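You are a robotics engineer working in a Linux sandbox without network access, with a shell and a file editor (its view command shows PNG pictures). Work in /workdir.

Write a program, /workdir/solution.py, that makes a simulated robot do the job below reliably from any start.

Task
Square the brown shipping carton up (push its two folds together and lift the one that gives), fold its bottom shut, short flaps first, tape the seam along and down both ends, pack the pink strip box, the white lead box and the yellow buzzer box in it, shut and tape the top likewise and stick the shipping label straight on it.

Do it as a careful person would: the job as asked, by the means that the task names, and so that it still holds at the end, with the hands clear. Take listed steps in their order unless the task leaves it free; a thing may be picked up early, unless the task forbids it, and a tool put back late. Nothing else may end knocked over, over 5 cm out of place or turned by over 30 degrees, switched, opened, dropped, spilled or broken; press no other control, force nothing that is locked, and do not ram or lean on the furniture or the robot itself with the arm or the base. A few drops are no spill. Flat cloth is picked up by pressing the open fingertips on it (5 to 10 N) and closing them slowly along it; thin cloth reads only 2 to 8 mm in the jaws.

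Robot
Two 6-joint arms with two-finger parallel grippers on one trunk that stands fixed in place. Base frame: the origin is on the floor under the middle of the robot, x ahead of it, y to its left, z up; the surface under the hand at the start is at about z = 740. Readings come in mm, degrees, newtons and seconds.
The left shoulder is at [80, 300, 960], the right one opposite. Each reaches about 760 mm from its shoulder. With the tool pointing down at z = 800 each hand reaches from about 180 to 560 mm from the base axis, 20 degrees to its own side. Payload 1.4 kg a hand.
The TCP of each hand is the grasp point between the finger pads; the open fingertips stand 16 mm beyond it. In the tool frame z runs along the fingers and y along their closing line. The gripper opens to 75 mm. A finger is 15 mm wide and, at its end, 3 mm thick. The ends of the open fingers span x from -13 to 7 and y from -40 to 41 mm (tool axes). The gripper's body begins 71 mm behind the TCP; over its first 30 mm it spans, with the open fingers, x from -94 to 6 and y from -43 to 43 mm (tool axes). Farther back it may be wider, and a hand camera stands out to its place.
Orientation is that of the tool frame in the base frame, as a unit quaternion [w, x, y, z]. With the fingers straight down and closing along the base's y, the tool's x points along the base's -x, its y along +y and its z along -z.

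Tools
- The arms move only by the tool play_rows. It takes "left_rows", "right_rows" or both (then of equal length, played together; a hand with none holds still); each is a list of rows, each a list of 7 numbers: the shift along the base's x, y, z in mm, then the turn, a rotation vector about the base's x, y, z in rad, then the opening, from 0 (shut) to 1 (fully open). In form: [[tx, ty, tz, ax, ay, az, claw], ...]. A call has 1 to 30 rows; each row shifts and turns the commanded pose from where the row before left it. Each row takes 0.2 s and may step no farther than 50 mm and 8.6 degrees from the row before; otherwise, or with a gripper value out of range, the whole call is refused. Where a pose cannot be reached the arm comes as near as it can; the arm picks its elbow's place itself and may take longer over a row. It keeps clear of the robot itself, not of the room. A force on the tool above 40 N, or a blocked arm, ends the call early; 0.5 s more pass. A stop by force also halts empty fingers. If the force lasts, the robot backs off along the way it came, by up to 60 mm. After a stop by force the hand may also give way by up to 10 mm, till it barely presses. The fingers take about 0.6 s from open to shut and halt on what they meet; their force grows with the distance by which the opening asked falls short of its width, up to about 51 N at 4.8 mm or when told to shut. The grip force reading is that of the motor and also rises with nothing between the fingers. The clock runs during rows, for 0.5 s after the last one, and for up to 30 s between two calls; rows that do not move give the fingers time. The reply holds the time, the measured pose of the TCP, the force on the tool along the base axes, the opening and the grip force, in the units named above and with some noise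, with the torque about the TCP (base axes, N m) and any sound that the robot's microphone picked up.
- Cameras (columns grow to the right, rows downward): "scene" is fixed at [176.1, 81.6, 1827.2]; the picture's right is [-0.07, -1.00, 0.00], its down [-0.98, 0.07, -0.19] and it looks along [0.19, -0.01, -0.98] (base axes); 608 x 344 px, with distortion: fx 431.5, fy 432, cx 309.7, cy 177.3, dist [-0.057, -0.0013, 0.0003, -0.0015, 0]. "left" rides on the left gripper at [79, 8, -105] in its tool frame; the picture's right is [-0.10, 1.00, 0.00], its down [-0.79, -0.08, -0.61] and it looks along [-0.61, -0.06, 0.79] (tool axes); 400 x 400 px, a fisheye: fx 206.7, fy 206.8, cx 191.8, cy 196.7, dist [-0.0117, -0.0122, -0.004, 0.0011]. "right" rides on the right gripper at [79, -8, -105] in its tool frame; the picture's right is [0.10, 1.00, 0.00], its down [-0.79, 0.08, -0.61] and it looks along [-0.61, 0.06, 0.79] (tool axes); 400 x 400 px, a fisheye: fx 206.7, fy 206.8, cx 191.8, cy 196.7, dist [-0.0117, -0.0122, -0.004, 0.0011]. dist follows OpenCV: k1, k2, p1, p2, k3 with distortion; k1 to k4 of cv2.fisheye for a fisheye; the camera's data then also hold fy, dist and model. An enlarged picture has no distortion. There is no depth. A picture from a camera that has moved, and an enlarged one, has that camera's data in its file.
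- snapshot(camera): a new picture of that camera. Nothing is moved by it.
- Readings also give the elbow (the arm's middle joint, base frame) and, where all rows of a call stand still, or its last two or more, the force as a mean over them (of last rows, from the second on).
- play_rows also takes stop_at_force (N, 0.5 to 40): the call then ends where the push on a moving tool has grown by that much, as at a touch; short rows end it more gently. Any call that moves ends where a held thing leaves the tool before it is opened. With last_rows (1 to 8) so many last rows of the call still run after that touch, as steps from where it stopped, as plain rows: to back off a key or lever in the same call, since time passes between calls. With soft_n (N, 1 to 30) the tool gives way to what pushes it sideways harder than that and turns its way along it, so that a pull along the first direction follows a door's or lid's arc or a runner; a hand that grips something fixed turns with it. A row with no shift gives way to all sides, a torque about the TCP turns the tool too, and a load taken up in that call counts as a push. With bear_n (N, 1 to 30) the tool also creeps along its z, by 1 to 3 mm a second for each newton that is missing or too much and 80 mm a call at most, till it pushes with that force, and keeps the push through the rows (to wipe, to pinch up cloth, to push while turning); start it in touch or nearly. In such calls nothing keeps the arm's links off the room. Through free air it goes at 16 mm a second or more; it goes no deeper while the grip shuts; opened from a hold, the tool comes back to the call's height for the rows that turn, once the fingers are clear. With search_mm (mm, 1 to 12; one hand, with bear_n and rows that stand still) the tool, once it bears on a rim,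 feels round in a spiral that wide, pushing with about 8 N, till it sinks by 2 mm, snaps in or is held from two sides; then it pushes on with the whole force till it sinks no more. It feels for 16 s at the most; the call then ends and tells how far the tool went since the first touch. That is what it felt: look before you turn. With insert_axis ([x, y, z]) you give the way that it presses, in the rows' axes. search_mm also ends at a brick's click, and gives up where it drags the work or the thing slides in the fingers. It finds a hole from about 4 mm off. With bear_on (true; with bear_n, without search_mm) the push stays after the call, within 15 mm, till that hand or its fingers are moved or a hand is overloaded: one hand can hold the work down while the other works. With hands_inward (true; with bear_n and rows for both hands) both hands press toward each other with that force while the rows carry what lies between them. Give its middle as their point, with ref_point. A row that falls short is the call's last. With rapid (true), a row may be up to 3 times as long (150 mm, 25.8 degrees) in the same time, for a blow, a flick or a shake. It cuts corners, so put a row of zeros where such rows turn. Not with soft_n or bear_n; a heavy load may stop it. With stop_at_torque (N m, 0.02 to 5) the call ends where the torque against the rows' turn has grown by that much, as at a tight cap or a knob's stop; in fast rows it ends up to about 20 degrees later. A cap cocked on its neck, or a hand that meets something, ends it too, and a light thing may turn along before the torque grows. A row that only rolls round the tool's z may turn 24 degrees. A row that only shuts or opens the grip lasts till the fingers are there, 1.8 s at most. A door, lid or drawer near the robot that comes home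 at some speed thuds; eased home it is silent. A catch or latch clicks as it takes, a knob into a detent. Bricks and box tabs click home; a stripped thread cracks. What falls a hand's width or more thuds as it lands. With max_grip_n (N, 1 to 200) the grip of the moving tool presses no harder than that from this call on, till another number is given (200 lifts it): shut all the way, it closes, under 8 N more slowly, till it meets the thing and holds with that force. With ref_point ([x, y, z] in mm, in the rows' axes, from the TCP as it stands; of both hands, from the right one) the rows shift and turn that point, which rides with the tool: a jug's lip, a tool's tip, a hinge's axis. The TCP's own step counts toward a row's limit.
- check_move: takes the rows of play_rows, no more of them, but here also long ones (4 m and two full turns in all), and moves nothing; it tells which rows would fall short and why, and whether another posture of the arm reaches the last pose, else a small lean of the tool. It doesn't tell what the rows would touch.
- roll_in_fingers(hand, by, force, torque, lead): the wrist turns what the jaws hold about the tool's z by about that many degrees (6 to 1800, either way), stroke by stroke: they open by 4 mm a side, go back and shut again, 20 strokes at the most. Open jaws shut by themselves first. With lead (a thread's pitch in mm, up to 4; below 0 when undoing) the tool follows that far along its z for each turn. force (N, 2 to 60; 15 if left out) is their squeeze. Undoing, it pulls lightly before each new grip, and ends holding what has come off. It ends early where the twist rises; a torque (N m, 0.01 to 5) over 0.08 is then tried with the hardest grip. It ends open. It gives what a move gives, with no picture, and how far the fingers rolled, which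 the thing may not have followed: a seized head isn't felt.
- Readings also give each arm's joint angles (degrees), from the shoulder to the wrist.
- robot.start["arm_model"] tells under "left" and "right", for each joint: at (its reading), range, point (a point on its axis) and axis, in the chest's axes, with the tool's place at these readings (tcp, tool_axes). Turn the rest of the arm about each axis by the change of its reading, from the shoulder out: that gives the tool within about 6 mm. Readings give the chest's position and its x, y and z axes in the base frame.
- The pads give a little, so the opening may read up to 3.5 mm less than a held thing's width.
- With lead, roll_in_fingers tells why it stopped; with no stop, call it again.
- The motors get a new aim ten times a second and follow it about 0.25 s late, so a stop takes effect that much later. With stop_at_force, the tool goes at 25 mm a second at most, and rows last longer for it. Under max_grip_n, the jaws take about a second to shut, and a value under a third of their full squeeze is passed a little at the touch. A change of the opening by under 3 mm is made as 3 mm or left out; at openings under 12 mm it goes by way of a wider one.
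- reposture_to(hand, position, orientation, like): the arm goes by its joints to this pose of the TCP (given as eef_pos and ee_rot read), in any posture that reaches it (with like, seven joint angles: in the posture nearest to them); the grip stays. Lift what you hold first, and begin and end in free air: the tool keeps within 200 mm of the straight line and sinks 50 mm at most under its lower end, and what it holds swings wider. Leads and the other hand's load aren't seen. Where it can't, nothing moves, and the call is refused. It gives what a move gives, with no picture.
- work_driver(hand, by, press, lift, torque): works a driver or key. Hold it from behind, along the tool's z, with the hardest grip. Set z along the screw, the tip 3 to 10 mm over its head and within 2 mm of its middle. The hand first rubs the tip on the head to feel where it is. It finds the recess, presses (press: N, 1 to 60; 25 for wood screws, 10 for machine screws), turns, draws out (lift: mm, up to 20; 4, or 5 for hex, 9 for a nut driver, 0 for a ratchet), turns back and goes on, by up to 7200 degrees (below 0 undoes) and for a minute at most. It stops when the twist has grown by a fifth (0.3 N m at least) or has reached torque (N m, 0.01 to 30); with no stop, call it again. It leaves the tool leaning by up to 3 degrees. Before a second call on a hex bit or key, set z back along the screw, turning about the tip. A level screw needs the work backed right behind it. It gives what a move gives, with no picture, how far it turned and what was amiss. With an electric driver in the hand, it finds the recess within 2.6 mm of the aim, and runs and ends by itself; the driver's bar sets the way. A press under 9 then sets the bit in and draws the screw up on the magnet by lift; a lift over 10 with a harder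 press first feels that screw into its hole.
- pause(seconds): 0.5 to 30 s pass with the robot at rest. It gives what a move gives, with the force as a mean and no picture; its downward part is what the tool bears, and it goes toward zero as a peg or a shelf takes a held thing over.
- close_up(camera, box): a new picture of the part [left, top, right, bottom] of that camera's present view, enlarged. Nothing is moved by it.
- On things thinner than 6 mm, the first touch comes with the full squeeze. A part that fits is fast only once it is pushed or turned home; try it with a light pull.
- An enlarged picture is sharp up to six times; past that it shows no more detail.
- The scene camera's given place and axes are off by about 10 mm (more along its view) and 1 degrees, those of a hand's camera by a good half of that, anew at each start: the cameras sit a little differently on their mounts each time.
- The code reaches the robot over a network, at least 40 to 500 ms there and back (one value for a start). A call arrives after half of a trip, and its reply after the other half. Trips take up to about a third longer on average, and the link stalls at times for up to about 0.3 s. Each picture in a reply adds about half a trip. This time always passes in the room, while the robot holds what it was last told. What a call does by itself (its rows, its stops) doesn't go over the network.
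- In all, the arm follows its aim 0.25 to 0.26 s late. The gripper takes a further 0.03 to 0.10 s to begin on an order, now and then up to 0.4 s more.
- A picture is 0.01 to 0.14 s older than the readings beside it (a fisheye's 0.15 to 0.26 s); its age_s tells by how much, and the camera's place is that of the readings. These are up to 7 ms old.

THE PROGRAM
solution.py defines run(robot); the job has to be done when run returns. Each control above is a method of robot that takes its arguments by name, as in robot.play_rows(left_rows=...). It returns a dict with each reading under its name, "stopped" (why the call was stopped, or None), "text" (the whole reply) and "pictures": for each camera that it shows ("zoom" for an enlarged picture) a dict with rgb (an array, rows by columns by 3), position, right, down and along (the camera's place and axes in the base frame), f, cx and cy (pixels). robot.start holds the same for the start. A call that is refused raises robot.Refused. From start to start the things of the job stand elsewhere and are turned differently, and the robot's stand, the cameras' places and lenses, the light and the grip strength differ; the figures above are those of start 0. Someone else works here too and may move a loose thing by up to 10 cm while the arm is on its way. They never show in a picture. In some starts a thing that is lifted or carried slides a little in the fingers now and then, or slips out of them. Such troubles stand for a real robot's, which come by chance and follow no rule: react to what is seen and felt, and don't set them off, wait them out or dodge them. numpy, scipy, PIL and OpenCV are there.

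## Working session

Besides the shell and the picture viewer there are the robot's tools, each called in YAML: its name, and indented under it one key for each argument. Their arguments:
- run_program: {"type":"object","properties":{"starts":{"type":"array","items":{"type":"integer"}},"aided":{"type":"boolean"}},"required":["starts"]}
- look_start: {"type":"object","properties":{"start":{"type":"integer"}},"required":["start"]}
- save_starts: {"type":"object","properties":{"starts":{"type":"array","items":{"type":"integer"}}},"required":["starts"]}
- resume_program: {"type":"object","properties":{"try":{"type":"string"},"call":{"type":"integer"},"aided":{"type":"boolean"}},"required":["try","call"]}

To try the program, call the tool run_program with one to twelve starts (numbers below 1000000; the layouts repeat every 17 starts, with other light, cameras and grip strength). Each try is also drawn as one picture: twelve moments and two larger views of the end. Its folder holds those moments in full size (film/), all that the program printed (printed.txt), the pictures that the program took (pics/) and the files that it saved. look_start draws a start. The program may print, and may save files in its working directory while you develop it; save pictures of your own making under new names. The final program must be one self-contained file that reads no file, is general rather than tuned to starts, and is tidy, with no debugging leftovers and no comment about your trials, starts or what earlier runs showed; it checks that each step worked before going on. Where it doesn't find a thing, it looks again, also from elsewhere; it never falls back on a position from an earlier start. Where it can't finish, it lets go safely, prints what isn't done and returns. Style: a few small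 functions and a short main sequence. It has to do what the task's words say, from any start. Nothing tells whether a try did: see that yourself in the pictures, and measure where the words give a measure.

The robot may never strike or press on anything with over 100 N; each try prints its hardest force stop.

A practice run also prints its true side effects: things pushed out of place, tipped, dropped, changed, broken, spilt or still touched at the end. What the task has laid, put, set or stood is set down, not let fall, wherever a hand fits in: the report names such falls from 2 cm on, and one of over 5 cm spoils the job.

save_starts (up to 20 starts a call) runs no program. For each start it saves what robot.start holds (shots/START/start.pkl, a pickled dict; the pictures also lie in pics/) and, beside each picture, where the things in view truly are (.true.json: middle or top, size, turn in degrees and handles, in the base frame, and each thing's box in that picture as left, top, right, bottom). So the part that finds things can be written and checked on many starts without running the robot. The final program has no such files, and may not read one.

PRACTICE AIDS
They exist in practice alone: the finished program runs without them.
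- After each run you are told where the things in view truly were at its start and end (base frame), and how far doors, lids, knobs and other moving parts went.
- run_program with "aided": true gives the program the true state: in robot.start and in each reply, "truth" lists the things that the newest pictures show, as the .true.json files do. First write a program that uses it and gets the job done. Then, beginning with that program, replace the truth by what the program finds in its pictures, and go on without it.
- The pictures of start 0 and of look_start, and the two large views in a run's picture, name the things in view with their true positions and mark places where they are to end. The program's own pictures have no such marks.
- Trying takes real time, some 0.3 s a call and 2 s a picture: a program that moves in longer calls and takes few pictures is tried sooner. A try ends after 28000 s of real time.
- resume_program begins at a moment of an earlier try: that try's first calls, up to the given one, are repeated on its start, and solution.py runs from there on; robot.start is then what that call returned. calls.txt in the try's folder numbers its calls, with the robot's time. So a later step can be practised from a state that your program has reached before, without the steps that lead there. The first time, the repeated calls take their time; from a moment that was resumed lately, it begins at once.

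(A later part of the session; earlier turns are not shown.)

View /workdir/pics/m.png

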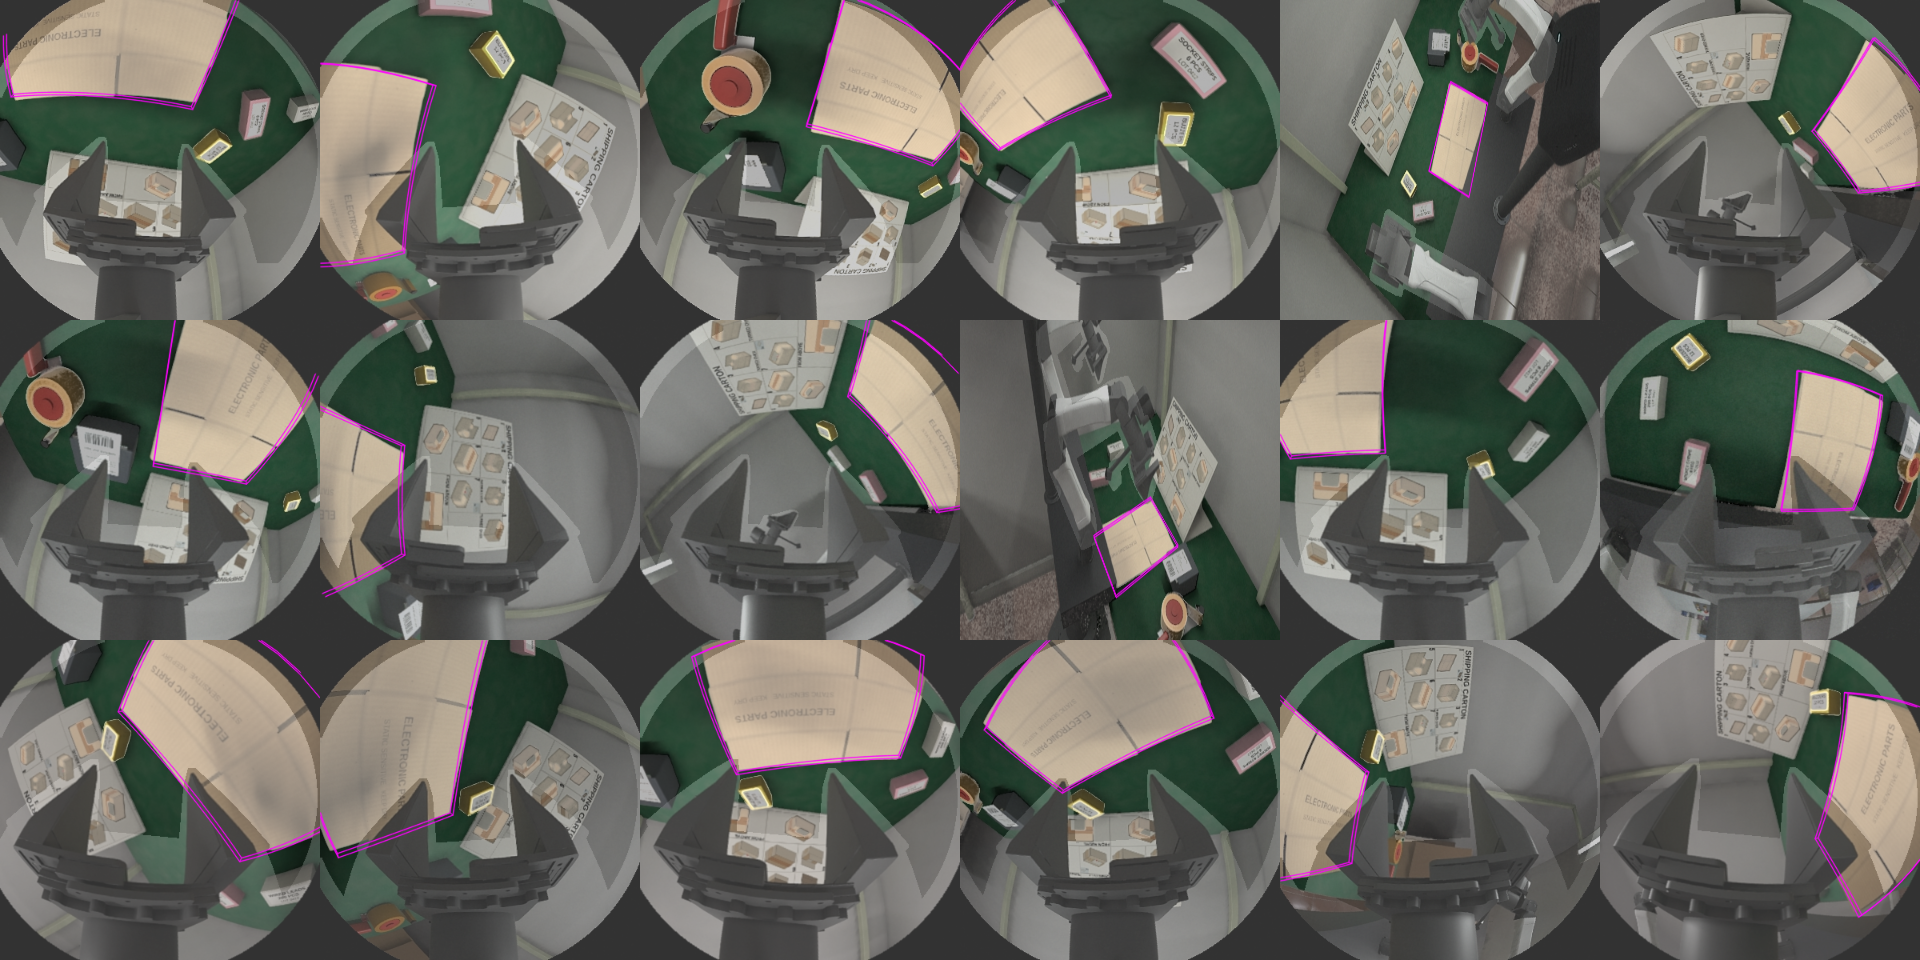

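```bash
cd /workdir && ls && wc -l fin/*.py src/*.py && cat m.sh build.py
```

```text
L.py
b.sh
ba.pkl
ba1.py
ba2.py
ba3.py
build.py
c1.py
c2.py
c3.py
cal3.py
cal4.py
calfit.py
calfit2.py
cand.pkl
des.py
des2.py
fin
k1.py
k2.py
k3.py
layouts.py
lib.py
m.sh
mont.py
off.py
p_-.pkl
p_g.pkl
p_gB.pkl
p_gL.pkl
p_gb.pkl
p_gf.pkl
p_gs.pkl
pics
runs
shots
show.sh
solution.py
src
start0
t1.py
t10.py
t11.py
t12.py
t13.py
t14.py
t15.py
t16.py
t17.py
t18.py
t19.py
t2.py
t3.py
t4.py
t5.py
t6.py
t7.py
t8.py
t9.py
   108 fin/cal.py
    46 fin/cam.py
   132 fin/kin.py
    49 fin/mask.py
    63 fin/plan.py
   228 fin/rig.py
   121 fin/see.py
    86 fin/things.py
    22 fin/x1.py
    25 src/cage.py
    46 src/cam.py
    40 src/carry.py
    92 src/dev.py
    15 src/e10.py
    18 src/e11.py
    23 src/e12.py
    16 src/e13.py
     5 src/e14.py
    11 src/e15.py
    16 src/e16.py
    13 src/e17.py
    15 src/e18.py
     8 src/e19.py
     7 src/e20.py
     6 src/e21.py
     3 src/e22.py
     8 src/e23.py
    15 src/e24.py
     9 src/e25.py
     9 src/e26.py
     8 src/e27.py
    11 src/e28.py
     6 src/e29.py
     9 src/e30.py
    14 src/e31.py
     7 src/e32.py
    18 src/e33.py
     7 src/e34.py
     9 src/e35.py
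    12 src/e36.py
     8 src/e37.py
    26 src/e38.py
    20 src/e39.py
    17 src/e40.py
    30 src/e41.py
    20 src/e8.py
    10 src/e9.py
    39 src/exp1.py
    21 src/exp2.py
    12 src/exp3.py
    22 src/exp4.py
     2 src/exp5.py
    15 src/exp6.py
    24 src/exp7.py
    31 src/fold.py
    50 src/fold2.py
    29 src/fold3.py
    19 src/gun.py
   118 src/kin.py
    21 src/pack.py
    63 src/plan.py
   216 src/rig.py
    18 src/sq.py
    19 src/stand.py
    68 src/tape.py
    46 src/tip.py
  2320 total
cd /workdir; python3 build.py fin/kin.py fin/cam.py fin/plan.py fin/rig.py src/dev.py "$@"
import sys,re
out=''
for f in sys.argv[1:]:
    t=open(f).read()
    t=re.sub(r'^from (kin|plan|rig|cam|dev|see|job|geo) import \*\n','',t,flags=re.M)
    out+=t+'\n\n'
open('/workdir/solution.py','w').write(out)
compile(out,'solution.py','exec')
```

```bash
cd /workdir && cat fin/kin.py fin/cam.py fin/plan.py
```

```text
import copy
import itertools
import re
import numpy as np
import cv2
from scipy.optimize import minimize
from scipy.sparse import coo_matrix
from scipy.sparse.csgraph import connected_components
from scipy.spatial.distance import cdist
from scipy.spatial.transform import Rotation

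X, Y, Z = np.eye(3)
SIDE = {'left': 1, 'right': -1}
DOWN = np.diag([-1.0, 1.0, -1.0])
JOINT_LOW = np.array([-140, -88, 16, -88, -88, -118.0])
JOINT_HIGH = np.array([140, 118, 175, 88, 88, 118.0])
WRIST_IN_TOOL = np.array([-44.0, 0.0, -166.3])
UPPER_ARM, FOREARM, FOREARM_BEND, WRIST_LINK = 264.0, 252.25, np.radians(13.77), 74.0


def vec(*values):
    return np.array(values, float)


def unit(v):
    return np.asarray(v, float) / np.linalg.norm(v)


def units(rows):
    return rows / np.maximum(np.linalg.norm(rows, axis=-1, keepdims=True), 1e-9)


def turn(axis, degrees):
    """Rotation matrix about an axis."""
    return cv2.Rodrigues(unit(axis) * np.radians(degrees))[0]


def rotvec(R):
    return Rotation.from_matrix(R).as_rotvec()


def pose(p=(0, 0, 0), R=np.eye(3)):
    T = np.eye(4)
    T[:3, :3], T[:3, 3] = R, p
    return T


def nudge(x):
    """Pose from a shift in mm and a rotation vector in degrees."""
    return pose(x[:3], cv2.Rodrigues(np.radians(x[3:6]))[0])


def inv(T):
    return pose(-T[:3, :3].T @ T[:3, 3], T[:3, :3].T)


def apply(T, points):
    return np.asarray(points, float) @ T[:3, :3].T + T[:3, 3]


def shifted(T, by):
    return pose(T[:3, 3] + by, T[:3, :3])


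def about(point, axis, degrees):
    """Motion that turns about a line through a point."""
    R = turn(axis, degrees)
    return pose(point - R @ point, R)


def axes(z, x=None, y=None):
    """Tool orientation from the finger direction z and roughly one more axis."""
    z = unit(z)
    y = unit(np.cross(z, x)) if y is None else unit(y - z * np.dot(y, z))
    return np.column_stack([np.cross(y, z), y, z])


def blend(A, B, s):
    R = cv2.Rodrigues(s * rotvec(B[:3, :3] @ A[:3, :3].T))[0] @ A[:3, :3]
    return pose(A[:3, 3] + s * (B[:3, 3] - A[:3, 3]), R)


def gap(A, B):
    """Distance in mm and angle in degrees between two poses."""
    return np.linalg.norm(A[:3, 3] - B[:3, 3]), np.degrees(np.linalg.norm(rotvec(B[:3, :3] @ A[:3, :3].T)))


def arm_base(hand):
    return vec(60, 300 * SIDE[hand], 960)


def chain(hand, q):
    """Tool pose, joint points and joint axes for the joint angles q (degrees)."""
    slew = turn(Z, q[0])
    out, across = slew @ X, slew @ Y
    lean = np.radians([q[1], q[1] + q[2], q[1] + q[2] + q[3]]) - [0, FOREARM_BEND, 0]
    points = [arm_base(hand), arm_base(hand) + 20 * out]
    for length, a in zip((UPPER_ARM, FOREARM, WRIST_LINK), lean):
        points.append(points[-1] + length * (np.sin(a) * out + np.cos(a) * Z))
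    pitched = slew @ turn(Y, q[1] + q[2] + q[3] - 180)
    R = pitched @ turn(X, q[4]) @ DOWN @ turn(Z, q[5])
    T = pose(points[-1] - R @ WRIST_IN_TOOL, R)
    return T, np.array(points + points[-1:]), np.array([Z, across, across, across, pitched @ X, R[:, 2]])


def joints_for(hand, T):
    """Joint angles (degrees) of a tool pose, and how many degrees they keep from their ends."""
    R = T[:3, :3]
    wrist = apply(T, WRIST_IN_TOOL) - arm_base(hand)
    slew = np.arctan2(wrist[1], wrist[0])
    out, across = vec(np.cos(slew), np.sin(slew), 0), vec(-np.sin(slew), np.cos(slew), 0)
    swing = np.arcsin(np.clip(R[:, 2] @ across, -1, 1))
    pitch = np.arctan2(R[:, 2] @ out, R[2, 2]) % (2 * np.pi)
    r, z = wrist @ out - 20 - WRIST_LINK * np.sin(pitch), wrist[2] - WRIST_LINK * np.cos(pitch)
    c = (r * r + z * z - UPPER_ARM ** 2 - FOREARM ** 2) / (2 * UPPER_ARM * FOREARM)
    bend = np.arccos(np.clip(c, -1, 1))
    shoulder = np.arctan2(r, z) - np.arctan2(FOREARM * np.sin(bend), UPPER_ARM + FOREARM * np.cos(bend))
    elbow = bend + FOREARM_BEND
    hinge = -np.cos(pitch) * out + np.sin(pitch) * Z
    roll = np.arctan2(hinge @ R[:, 1], -hinge @ R[:, 0])
    q = np.degrees([slew, shoulder, elbow, pitch - shoulder - elbow, swing, roll])
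    return q, min((q - JOINT_LOW).min(), (JOINT_HIGH - q).min()) - 100 * max(0.0, c - 1)


def read_pose(reply, hand):
    w, x, y, z = reply[hand + '_ee_rot']
    return pose(reply[hand + '_eef_pos'], Rotation.from_quat([x, y, z, w]).as_matrix())


def read_joints(reply, hand):
    a, s = reply[hand + '_joint angles'], SIDE[hand]
    return vec(-s * a[0], a[1], a[3], a[4], s * (a[5] - 90), -s * a[6])
from kin import *


class View:
    """A picture with its lens and its pose T (camera to base frame)."""

    def __init__(self, picture):
        self.rgb = np.ascontiguousarray(picture['rgb'])
        u, _, vt = np.linalg.svd(np.column_stack([picture[k] for k in ('right', 'down', 'along')]))
        self.T = pose(picture['position'], u @ vt)
        self.f = vec(picture['f'], picture.get('fy', picture['f']))
        self.c = vec(picture['cx'], picture['cy'])
        self.model, self.dist = picture.get('model'), np.asarray(picture.get('dist', []), float)

    def project(self, points, T=None):
        """Pixels of points in the base frame; nan where the lens cannot see them."""
        p = apply(inv(self.T if T is None else T), points)
        side = np.maximum(np.hypot(p[..., 0], p[..., 1]), 1e-9)
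        angle, k = np.arctan2(side, p[..., 2]), self.dist
        if self.model == 'fisheye':
            a = angle ** 2
            r = angle * (1 + a * (k[0] + a * (k[1] + a * (k[2] + a * k[3]))))
            xy = p[..., :2] * np.where(angle < 1.25, r / side, np.nan)[..., None]
        else:
            xy = p[..., :2] / np.where(angle < 1.05, p[..., 2], np.nan)[..., None]
            if len(k):
                x, y = xy[..., 0], xy[..., 1]
                a = x * x + y * y
                g = 1 + a * (k[0] + a * (k[1] + a * k[4]))
                xy = np.stack([x * g + 2 * k[2] * x * y + k[3] * (a + 2 * x * x),
                               y * g + 2 * k[3] * x * y + k[2] * (a + 2 * y * y)], -1)
        return xy * self.f + self.c

    def rays(self, pixels):
        """Unit directions in the base frame through these pixels."""
        px = np.asarray(pixels, float).reshape(-1, 1, 2)
        K = np.array([[self.f[0], 0, self.c[0]], [0, self.f[1], self.c[1]], [0, 0, 1]])
        undo = cv2.fisheye.undistortPoints if self.model == 'fisheye' else cv2.undistortPoints
        xy = undo(px, K, self.dist if len(self.dist) else np.zeros(5)).reshape(-1, 2)
        d = np.column_stack([xy, np.ones(len(xy))]) @ self.T[:3, :3].T
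        return d / np.linalg.norm(d, axis=1, keepdims=True)

    def on_level(self, pixels, z):
        """Where the rays through these pixels meet the height z."""
        d = self.rays(pixels)
        return self.T[:3, 3] + d * ((z - self.T[2, 3]) / d[:, 2])[:, None]
from kin import *

TABLE = 740.0
FIXED = [(pose((0, 0, TABLE - 200)), (2000, 2000, 200)), (pose((0, 0, 672)), (160, 430, 200)),
         (pose((60, 300, 900)), (62, 62, 85)), (pose((60, -300, 900)), (62, 62, 85)), (pose((60, 0, 1300)), (45, 45, 500))]


def balls(hand, q, width, held=()):
    """Spheres (x, y, z, radius) that cover the hand, the forearm and what the hand holds."""
    T, points, _ = chain(hand, q)
    finger = [(-3, 2, 9, 8), (-7, 6, -12, 13), (-10, 12, -38, 17), (-38, 10, -45, 15), (-10, 24, -72, 20), (-72, 16, -72, 20)]
    own = [(x, s * (y + width / 2), z, r) for x, y, z, r in finger for s in (1, -1)]
    own += [(-20, 0, -98, 36), (-66, 0, -98, 34), (79, 8 * SIDE[hand], -105, 22), (38, 0, -118, 14), (-44, 0, -135, 36)]
    own = np.array(own + list(held), float)
    own[:, :3] = apply(T, own[:, :3])
    arm = [np.r_[points[4], 40]] + [np.r_[points[3] + s * (points[2] - points[3]), 40] for s in (0, 0.25, 0.5, 0.75, 1)]
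    return np.vstack([own, arm])


def clearance(spheres, blocks, others=None):
    """Least distance of spheres from blocks (pose, half sizes) and from other spheres."""
    least = np.inf
    for T, half in blocks:
        d = np.abs((spheres[:, :3] - T[:3, 3]) @ T[:3, :3]) - half
        least = min(least, (np.linalg.norm(d.clip(0), axis=1) + d.max(1).clip(None, 0) - spheres[:, 3]).min())
    if others is not None:
        apart = np.linalg.norm(spheres[:, None, :3] - others[:, :3], axis=2) - spheres[:, 3:] - others[:, 3]
        least = min(least, apart.min() - 10)
    return least


def plan_path(start, goal, shape, room, want=22.0):
    """Joint angles from start to goal that keep shape(q) clear by room(spheres), with as few bends as needed."""
    ends = [(shape(q), room(shape(q))) for q in (start, goal)]

    def steps(a, b):
        return np.linspace(a, b, int(np.abs(b - a).max() / 3) + 2)[1:]

    def slack(way, floor):
        least = 0.0
        for q in way[np.argsort(np.arange(len(way)) * 0.618 % 1)]:
            s = shape(q)
            need = min([want] + [free - 2 + 0.12 * np.abs(s - end).max() for end, free in ends])
            least = min(least, room(s) - need)
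            if least <= floor:
                break
        return least
    random = np.random.default_rng(0)
    high = vec((start[0] + goal[0]) / 2, -5, 80, 50, 0, (start[5] + goal[5]) / 2)
    best, score = None, -np.inf
    for k in range(500):
        shares = [(), (0.5,), (0.15, 0.85)][min(k, 1 + k % 2)]
        lift, wide = random.uniform(0, min(1, 0.15 + k / 60)), min(35, 4 + k / 6)
        vias = [start + s * (goal - start) for s in shares]
        vias = [np.clip(q + lift * (high - q) + random.normal(0, wide, 6) * (1, .6, .8, 1, 1, 1), JOINT_LOW + 6, JOINT_HIGH - 6) for q in vias]
        corners = [start] + vias + [goal]
        way = np.vstack([steps(a, b) for a, b in zip(corners, corners[1:])])
        free = slack(way, score)
        if free > score:
            best, score = way, free
        if score >= 0:
            break
    return best, score
```

```bash
cd /workdir && cat fin/rig.py
```

```text
from kin import *
from cam import *
from plan import *

JOINT_LAG = vec(0.3, 1.0, 0.9, 0.7, 0.9, 0.6)
JOINT_GIVE = vec(0.06, 0.085, 0.06, 0.42, 0.65, 0.5)
JOINT_SPRING = np.radians(vec(80, 80, 80, 10, 10, 10))
MOST_TRIM = vec(3.5, 3.5, 3.5, 14, 14, 8)
TIP = vec(-3, 0, 16)


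def weight_torques(hand, q):
    """Rough torque (N m) of the arm's own weight about each joint."""
    T, points, directions = chain(hand, q)
    masses = vec(1.3, 0.9, 0.45, 0.35, 0.55, 0.1)
    places = np.vstack([(points[1:4] + points[2:5]) / 2, apply(T, [(-44, 0, -150), (-44, 0, -90), (70, 0, -110)])])
    first = [0, 0, 1, 2, 3, 4]
    moments = np.array([masses[k:] @ (places[k:] - points[j]) for j, k in enumerate(first)])
    return 0.00981 * (moments[:, 0] * directions[:, 1] - moments[:, 1] * directions[:, 0])


class Arm:
    """One arm: its calibration, its aim, the push it keeps up and what was last commanded."""

    def __init__(self, hand, reply):
        self.hand = hand
        self.offset, self.mount = np.zeros(6), np.eye(4)
        self.claw = min(1.0, reply[hand + '_grip_width'] / 75)
        self.point, self.weight, self.weight_at, self.held = TIP, 0.0, np.zeros(3), ()
        self.read(reply)
        self.rest_here(reply)

    def rest_here(self, reply):
        """At the start and after a stop, the commanded pose is the measured one."""
        self.sent = read_pose(reply, self.hand)
        self.push, self.lead, self.trim = np.zeros(3), np.zeros(6), np.zeros(6)
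        self.aim = self.at()

    def read(self, reply):
        self.q = read_joints(reply, self.hand)
        self.width, self.force = reply[self.hand + '_grip_width'], np.array(reply[self.hand + '_wrist_force'])

    def error(self, q):
        return self.offset + JOINT_GIVE * weight_torques(self.hand, q)

    def strain(self):
        """Degrees by which the joints trail their command beyond friction."""
        trail = joints_for(self.hand, self.sent)[0] - self.q
        return trail - np.clip(trail, -JOINT_LAG, JOINT_LAG)

    def at(self):
        """Where the tool truly is."""
        return chain(self.hand, self.q + self.error(self.q) - JOINT_GIVE * JOINT_SPRING * self.strain())[0]

    def motor_joints(self, T):
        q = joints_for(self.hand, T)[0]
        return q - self.error(q)

    def margin(self, T):
        q, free = joints_for(self.hand, T)
        q = q - self.offset
        return min((q - JOINT_LOW).min(), (JOINT_HIGH - q).min()) + min(0.0, free + 2)

    def effort(self, q, push):
        """Extra joint angles that make the tool push with this force and bear its load."""
        T, points, directions = chain(self.hand, q)
        moments = np.cross(apply(T, self.point) - points, push) + np.cross(apply(T, self.weight_at) - points, self.weight * Z)
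        return (moments * directions).sum(1) / 1000 * (1 / JOINT_SPRING + JOINT_GIVE)

    def command(self, T, push):
        """The pose to command, led a little so that joint friction does not leave the tool behind."""
        q = self.motor_joints(T)
        self.lead = np.clip(self.lead + np.clip(4 * (q - self.motor_joints(self.aim)), -1.2, 1.2), -JOINT_LAG, JOINT_LAG)
        self.aim, self.push = T, push
        return self.pose_for(q + self.lead + self.trim + self.effort(q, push))

    def pose_for(self, q):
        return chain(self.hand, np.clip(q, JOINT_LOW + 0.7, JOINT_HIGH - 0.7))[0]

    def row(self, T):
        step = np.r_[T[:3, 3] - self.sent[:3, 3], rotvec(T[:3, :3] @ self.sent[:3, :3].T), self.claw]
        self.sent = T
        return step.tolist()


class Rig:
    def __init__(self, robot):
        self.robot, self.reply = robot, robot.start
        self.arms = {hand: Arm(hand, robot.start) for hand in SIDE}
        self.blocks, self.moved, self.scene_shift = {}, False, np.eye(4)

    def send(self, commands, **options):
        """Play commanded poses, one a row; steps that are too long for a row are split."""
        fine = {h: [self.arms[h].sent] for h in commands}
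        for goals in zip(*commands.values()):
            starts = [poses[-1] for poses in fine.values()]
            parts = int(max(max(gap(a, b) / vec(48, 8.3)) for a, b in zip(starts, goals))) + 1
            for poses, a, b in zip(fine.values(), starts, goals):
                poses += [blend(a, b, (k + 1) / parts) for k in range(parts)]
        for i in range(1, len(poses), 30):
            rows = {h + '_rows': [self.arms[h].row(T) for T in fine[h][i:i + 30]] for h in fine}
            self.reply = self.robot.play_rows(**rows, **options)
            stop, self.moved = self.reply['stopped'] or '', True
            for arm in self.arms.values():
                arm.read(self.reply)
            if 'left the tool' in stop:
                log('LOOSE', stop)  #D
                done = min(i + int(re.search(r'row (\d+)', stop)[1]), len(poses) - 1)
                rest = {h: fine[h][done:] if h in fine else [arm.sent] * (len(poses) - done) for h, arm in self.arms.items()}
                for h, arm in self.arms.items():
                    arm.sent = read_pose(self.reply, h)
                return self.send(rest, **options)
            if stop or 'out of reach' in self.reply['text']:
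                log('STOP', stop or [l for l in self.reply['text'].split('\n') if 'reach' in l])  #D
                for h in SIDE if stop else fine:
                    self.arms[h].rest_here(self.reply)
                return False
        return True

    def move(self, paths, claw=None, push=None, speed=100.0, spin=25.0, rest=0, **options):
        """Both hands pass their poses together, at mm and degrees a second at most, and build up a push."""
        size = max(len(p) if isinstance(p, list) else 1 for p in paths.values())

        def spread(first, values):
            values = [first] + (values if isinstance(values, list) else [values])
            return values + values[-1:] * (size + 1 - len(values))
        pushes = {h: spread(self.arms[h].push, (push or {}).get(h, self.arms[h].push)) for h in paths}
        paths = {h: spread(self.arms[h].aim, p) for h, p in paths.items()}
        seconds = [max(max(*(gap(paths[h][k], paths[h][k + 1]) / vec(speed, spin)),
                           np.linalg.norm(pushes[h][k + 1] - pushes[h][k]) / 20, 1e-4) for h in paths) for k in range(size)]
        clock = np.r_[0, np.cumsum(seconds)]
        marks = np.interp(np.linspace(0, clock[-1], int(np.ceil(clock[-1] / 0.2)) + 1)[1:], clock, np.arange(size + 1))
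        marks = [(min(int(m), size - 1), m - min(int(m), size - 1)) for m in list(marks) + [size] * rest]
        commands = {}
        for h, p in paths.items():
            arm, f = self.arms[h], pushes[h]
            arm.claw = (claw or {}).get(h, arm.claw)
            poses = [blend(p[k], p[k + 1], s) for k, s in marks]
            worst = min(poses, key=arm.margin)
            if arm.margin(worst) < 0:
                log('UNREACHABLE', h, worst[:3, 3], joints_for(h, worst))  #D
            commands[h] = [arm.command(T, f[k] + s * (f[k + 1] - f[k])) for T, (k, s) in zip(poses, marks)]
        return self.send(commands, **options)

    def swing(self, goals, claw=None):
        """A move through free air, straight in the joints."""
        ends = {h: (joints_for(h, self.arms[h].aim)[0], joints_for(h, T)[0]) for h, T in goals.items()}
        paths = {h: [chain(h, a + (b - a) * s)[0] for s in np.linspace(0, 1, 9)[1:]] for h, (a, b) in ends.items()}
        return self.move(paths, claw, speed=170, spin=32)

    def room(self, hand, skip=()):
        """A function that tells how far spheres of this arm keep from everything known."""
        other = self.arms['left' if hand == 'right' else 'right']
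        others = balls(other.hand, joints_for(other.hand, other.aim)[0], other.width, other.held)
        blocks = FIXED + [b for name, b in self.blocks.items() if name not in skip]
        return lambda spheres: clearance(spheres, blocks, others)

    def travel(self, hand, goal, claw=None, speed=170, spin=35):
        """A planned move through free air."""
        arm = self.arms[hand]
        width = max(arm.width, 75 * (claw or 0))
        way, free = plan_path(joints_for(hand, arm.aim)[0], joints_for(hand, goal)[0], lambda q: balls(hand, q, width, arm.held), self.room(hand))
        if free < 0:
            log('TIGHT', hand, free, goal[:3, 3])  #D
        return self.move({hand: [chain(hand, q)[0] for q in way]}, None if claw is None else {hand: claw}, speed=speed, spin=spin)

    def settle(self, *hands, within=2.0, tries=3):
        """Small corrections in free air until the tools are at their aims."""
        for _ in range(tries):
            commands = {}
            for h in hands:
                arm = self.arms[h]
                if np.linalg.norm(apply(arm.at(), arm.point) - apply(arm.aim, arm.point)) > within:
                    goal = arm.motor_joints(arm.aim)
                    held = arm.trim + arm.effort(goal, arm.push)
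                    miss, pull = goal - arm.q, joints_for(h, arm.sent)[0] - held - arm.q
                    way = np.sign(miss)
                    lead = way * np.clip(way * pull, 0.7 * JOINT_LAG, 3 * JOINT_LAG)
                    arm.lead = np.where(np.abs(miss) > 0.15, lead, pull - miss)
                    commands[h] = [arm.pose_for(goal + arm.lead + held)]
            if not commands:
                break
            self.send(commands)

    def firm(self, paths, push=None, bearing=None, limit=1.0, **options):
        """Like move, but after each pose the command is led by what the tools lag, except along a bearing direction."""
        for goals in zip(*paths.values()):
            if not self.move(dict(zip(paths, goals)), push=push, **options):
                return False
            for h in paths:
                arm, free = self.arms[h], (bearing or {}).get(h, np.zeros(3))
                off = apply(arm.at(), arm.point) - apply(arm.aim, arm.point)
                miss = arm.motor_joints(shifted(arm.aim, free * (free @ off))) - arm.q
                arm.trim = np.clip(arm.trim + 0.8 * (miss - np.clip(miss, -0.3, 0.3)), -limit * MOST_TRIM, limit * MOST_TRIM)
        return True

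    def relax(self, *hands):
        for h in hands:
            self.arms[h].trim = np.zeros(6)

    def grip(self, claw, **options):
        for h, opening in claw.items():
            self.arms[h].claw = opening
        return self.send({h: [self.arms[h].sent] for h in claw}, **options)

    def look(self, camera, box=None):
        """A picture, taken at rest, with the camera's corrected pose."""
        if self.moved and camera in self.arms:
            self.reply, self.moved = self.robot.pause(seconds=0.5), False
            for arm in self.arms.values():
                arm.read(self.reply)
        if box is None:
            reply = self.robot.snapshot(camera=camera)
        else:
            reply = self.robot.close_up(camera=camera, box=[int(b) for b in box])
        view = View(reply['pictures'][camera if box is None else 'zoom'])
        view.camera, view.given = camera, view.T
        view.arms = {h: copy.copy(arm) for h, arm in self.arms.items()}
        view.truth, view.time = reply.get('truth'), self.reply['time']  #D
        self.correct(view)
        return view

    def correct(self, view):
        if view.camera in view.arms:
            arm = view.arms[view.camera]
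            view.T = arm.at() @ inv(chain(arm.hand, arm.q)[0]) @ view.given @ arm.mount
        else:
            view.T = self.scene_shift @ view.given
```

```bash
cd /workdir && cat fin/mask.py fin/cal.py fin/x1.py
```

```text
from rig import *

FINGER_HULL = np.array([(7, 0, 16), (-13, 0, 16), (7, 4, 16), (-13, 4, 16), (7, 34, -58), (7, 0, -62), (-80, 0, -62), (-80, 34, -58)])
CUBE = np.array([(x, y, z) for x in (-1, 1) for y in (-1, 1) for z in (-1, 1)], float)


def arm_hulls(arm):
    """Corner points of convex pieces that cover an arm."""
    T = arm.at()
    points = chain(arm.hand, joints_for(arm.hand, T)[0])[1]
    hand = [(FINGER_HULL + (0, arm.width / 2, 0)) * (1, s, 1) for s in (1, -1)]
    hand += [CUBE * (51, 66, 25) + (-43, 0, -85), CUBE * (36, 36, 48) + (-44, 0, -155)]
    stalk = [CUBE * (50, 9, 9) + (30, 0, -120), CUBE * 16 + (79, 8 * SIDE[arm.hand], -105)]
    links = [np.vstack([a + 30 * CUBE, b + 30 * CUBE]) for a, b in zip(points[1:4], points[2:5])]
    return [apply(T, p) for p in hand], [apply(T, p) for p in stalk] + links


def paint(view, mask, corners, value=1):
    """Fill the picture of a convex body."""
    px = view.project(np.vstack([a + (corners - a) * s for a in corners for s in (0, 0.25, 0.5)]))
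    px = px[np.isfinite(px).all(1)].clip(-3000, 3000)
    if len(px) > 2:
        cv2.fillConvexPoly(mask, cv2.convexHull(px.round().astype(np.int32)), value)
    return mask


def open_part(view):
    """The part of a picture that the robot's own arms leave free."""
    mask = np.zeros(view.rgb.shape[:2], np.uint8)
    for hand, arm in view.arms.items():
        near, far = arm_hulls(arm)
        for corners in near + ([] if hand == view.camera else far):
            paint(view, mask, corners)
    if view.model == 'fisheye':
        rows, columns = np.indices(mask.shape)
        mask[(np.hypot(columns - view.c[0], rows - view.c[1]) > view.f[0]) | (rows > 330)] = 1
    return 1 - cv2.dilate(mask, np.ones((5, 5), np.uint8))


def resample(view, image, points, outside=0):
    """The values of a picture-sized array at a grid of points in space."""
    px = np.nan_to_num(view.project(points), nan=-9).clip(-9, 9999).astype(np.float32)
    return cv2.remap(image, px[..., 0], px[..., 1], cv2.INTER_LINEAR, borderValue=outside)


def lattice(F, half, step):
    """A grid of points in the x-y plane of the frame F; columns follow x and rows y."""
    xs, ys = (np.arange(-h, h + step / 2, step) for h in half)
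    return F[:3, 3] + xs[None, :, None] * F[:3, 0] + ys[:, None, None] * F[:3, 1]
from mask import *

PLANES = [(pose((480, 0, 755), turn(Z, -90)), (660, 330)), (pose((740, 0, 873), turn(Z, -90) @ turn(X, 60)), (520, 280))]
LIKELY_ERROR = np.r_[np.tile([3] * 6 + [4] * 3 + [0.6] * 3, 2), [10] * 3, [1] * 3]


def features(view, F, half, step=1.5):
    """Places and descriptors of printed marks, taken from the picture as laid on a plane."""
    grid = lattice(F, half, step)
    towards = view.T[:3, 3] - grid
    detail = towards @ F[:3, 2] / (towards ** 2).sum(2) * view.f[0]
    usable = cv2.erode(resample(view, open_part(view), grid) * (detail > 0.15).astype(np.uint8), np.ones((11, 11), np.uint8), borderValue=0)
    grey = resample(view, cv2.cvtColor(view.rgb, cv2.COLOR_RGB2GRAY), grid)
    sift = cv2.SIFT_create(contrastThreshold=0.02, edgeThreshold=6)
    found = {(round(k.pt[0]), round(k.pt[1]), round(k.size)): k for k in sift.detect(grey, usable) if k.size < 12}
    marks = [cv2.KeyPoint(*k.pt, k.size, 0, k.response, k.octave) for k in found.values()]
    if len(marks) < 3:
        return np.zeros((0, 3)), np.zeros((0, 128), np.float32)
    marks, looks = sift.compute(grey, marks)
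    places = (np.array([k.pt for k in marks]) - 0.25) * step - half
    return apply(F, np.c_[places, np.zeros(len(places))]), looks


def match_marks(views):
    """For every mark its view and its direction from that camera, and the pairs of marks that look alike."""
    owner, sight, pairs = [], [], []
    for F, half in PLANES:
        seen = []
        for k, view in enumerate(views):
            places, looks = features(view, F, half)
            for first, others, their in seen if len(places) else ():
                unlike = (looks ** 2).sum(1)[:, None] + (their ** 2).sum(1) - 2 * looks @ their.T
                unlike += 1e6 * (cdist(places, others) > 200)
                best, two = unlike.argmin(1), np.partition(unlike, 1, axis=1)
                good = (two[:, 0] < 0.45 * two[:, 1]) & (two[:, 0] < 200 ** 2) & (unlike.argmin(0)[best] == np.arange(len(best)))
                pairs.append(np.c_[len(owner) + np.flatnonzero(good), first + best[good]])
            if len(places):
                seen.append((len(owner), places, looks))
                owner += [k] * len(places)
                sight.append(units(apply(inv(view.T), places)))
    return np.array(owner), np.vstack(sight), np.vstack(pairs)


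def set_errors(rig, views, errors):
    """Give the arms and cameras these errors; returns the poses of the views."""
    for hand, own in zip(SIDE, (errors[:12], errors[12:24])):
        for arm in [rig.arms[hand]] + [view.arms[hand] for view in views]:
            arm.offset, arm.mount = own[:6], nudge(own[6:])
    place = pose(rig.robot.start['pictures']['scene']['position'])
    rig.scene_shift = place @ nudge(errors[24:]) @ inv(place)
    for view in views:
        rig.correct(view)
    return np.array([view.T for view in views])


def refine(misses, x, likely, scale, rounds=2):
    """Robust least squares; likely holds the usual sizes of the unknowns."""
    for _ in range(rounds):
        now = misses(x)
        slope = np.column_stack([(misses(x + 1e-3 * e) - now) / 1e-3 for e in np.eye(len(x))])
        weighted = slope.T * (0.2 / (scale ** 2 + now ** 2))
        x = x - np.linalg.solve(weighted @ slope + np.diag(likely ** -2.0), weighted @ now + x / likely ** 2)
    return x


def meet(origins, rays, group, weight):
    """The points where groups of rays meet, and each ray's miss in pixels and its length."""
    across = (np.eye(3) - rays[:, :, None] * rays[:, None]) * weight[:, None, None]
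    add = coo_matrix((np.ones(len(group)), (group, np.arange(len(group))))).tocsr()
    points = np.linalg.solve((add @ across.reshape(-1, 9)).reshape(-1, 3, 3) + 1e-12 * np.eye(3), (add @ (across @ origins[..., None])[..., 0])[..., None])[..., 0]
    reach = points[group] - origins
    return points, 207 * (units(reach) - rays), np.linalg.norm(reach, axis=1)


def calibrate(rig, views):
    """Find the errors of the joints and cameras from marks seen in several views; returns the marks' places."""
    owner, sight, pairs = match_marks(views)
    scene = np.array([view.camera == 'scene' for view in views])[owner]
    pairs = pairs[~scene[pairs].all(1)]

    def rays(errors, *marks):
        T = set_errors(rig, views, errors)
        return [(T[owner[k], :3, 3], (T[owner[k], :3, :3] @ sight[k, :, None])[..., 0]) for k in marks]

    def pair_misses(errors, pairs):
        (p, a), (q, b) = rays(errors, *pairs.T)
        m, n = np.cross(units(q - p), a), np.cross(units(q - p), b)
        return 207 * (m * b).sum(1) / np.sqrt((m * m).sum(1) + (n * n).sum(1) + 1e-4)
    errors = np.zeros(len(LIKELY_ERROR))
    for scale in (8, 3, 1):
        errors = refine(lambda e: pair_misses(e, pairs[::1 + len(pairs) // 6000]), errors, LIKELY_ERROR, scale)
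    for limit in (2.0, 1.2):
        links = pairs[np.abs(pair_misses(errors, pairs)) < limit]
        group = connected_components(coo_matrix((np.ones(len(links)), links.T), shape=(len(owner),) * 2), directed=False)[1]
        marks, weight, keep = np.arange(len(owner)), np.full(len(owner), 1e-5), np.ones(len(owner), bool)
        for most in (30, 8, 4, 2 * limit, 2 * limit):
            keep &= np.bincount(group, keep)[group] >= 3
            marks, weight, group = marks[keep], weight[keep], np.unique(group[keep], return_inverse=True)[1]
            for _ in range(2):
                points, miss, length = meet(*rays(errors, marks)[0], group, weight)
                miss = np.linalg.norm(miss, axis=1)
                weight = np.minimum(length, 500) ** -2 / (1 + (3 * miss / most) ** 2)
            keep = (miss < most) & (length < np.where(scene[marks], 2500, 900))
        errors = refine(lambda e: meet(*rays(e, marks)[0], group, weight)[1].ravel(), errors, LIKELY_ERROR, 0.6)
    points, miss, _ = meet(*rays(errors, marks)[0], group, weight)
    log('cal', len(owner), len(pairs), len(marks), 'scene', scene[marks].sum(), 'rms %.2f' % np.sqrt((miss ** 2).sum(1).mean()), np.bincount(owner[marks]))  #D
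    log(np.array2string(errors, precision=2))  #D
    return points[np.bincount(group) >= 4]
PARK = (12, -18, 105, 65, 0, 0)
LOOKS = [(15, 12, 163, -62, -64, -85), (-61, 25, 145, -74, 38, -85), (-25, 58, 31, 69, -22, -107), (-64, 22, 72, 76, 36, -89),
         (-36, 17, 99, 49, -1, -27), (-14, 16, 100, 39, 0, 0), (-61, 54, 58, 75, 41, -16), (-28, 43, 38, 76, 8, 88),
         (-58, 26, 69, 77, 10, 103), (-64, -2, 160, -52, 44, 72), (5, 15, 158, -73, -58, 92), (21, -15, 135, 29, -60, 107),
         (9, -1, 120, 46, 1, 17)]
def posture(hand, q):
    return chain(hand, vec(*q) * (SIDE[hand], 1, 1, 1, SIDE[hand], SIDE[hand]))[0]
def dump(views,name):
    pickle.dump([{**v.__dict__,'arms':{h:a.__dict__ for h,a in v.arms.items()}} for v in views],open(name,'wb'))
def run(robot):
    rig=Rig(robot); rig.blocks={'things':(pose((0,0,740)),(2000,2000,78)),'leaflet':(pose((510,0,740),turn(Y,30))@pose((200,0,150)),(200,420,170)),'wall':(pose((0,990,1000)),(2000,500,1000))}
    V=[]
    for h in SIDE: rig.travel(h,posture(h,PARK),1,speed=220,spin=40)
    v=rig.look('scene'); V.append(v)
    for c in ((740,100,880),(740,-100,880),(390,30,745),(560,-380,800),(450,300,770)):
        p=v.project(vec(*c)); r=150*v.f[0]/np.linalg.norm(vec(*c)-v.T[:3,3]); H,W=v.rgb.shape[:2]
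        if np.isfinite(p).all() and 0<p[0]<W and 0<p[1]<H: V.append(rig.look('scene',[max(0,p[0]-r*W/H),max(0,p[1]-r),min(W,p[0]+r*W/H),min(H,p[1]+r)]))
    for h in SIDE:
        for q in LOOKS:
            rig.travel(h,posture(h,q),speed=220,spin=40); V.append(rig.look(h))
        rig.travel(h,posture(h,PARK),speed=220,spin=40)
    dump(V,'cal.pkl'); log(rig.reply['time'])
```

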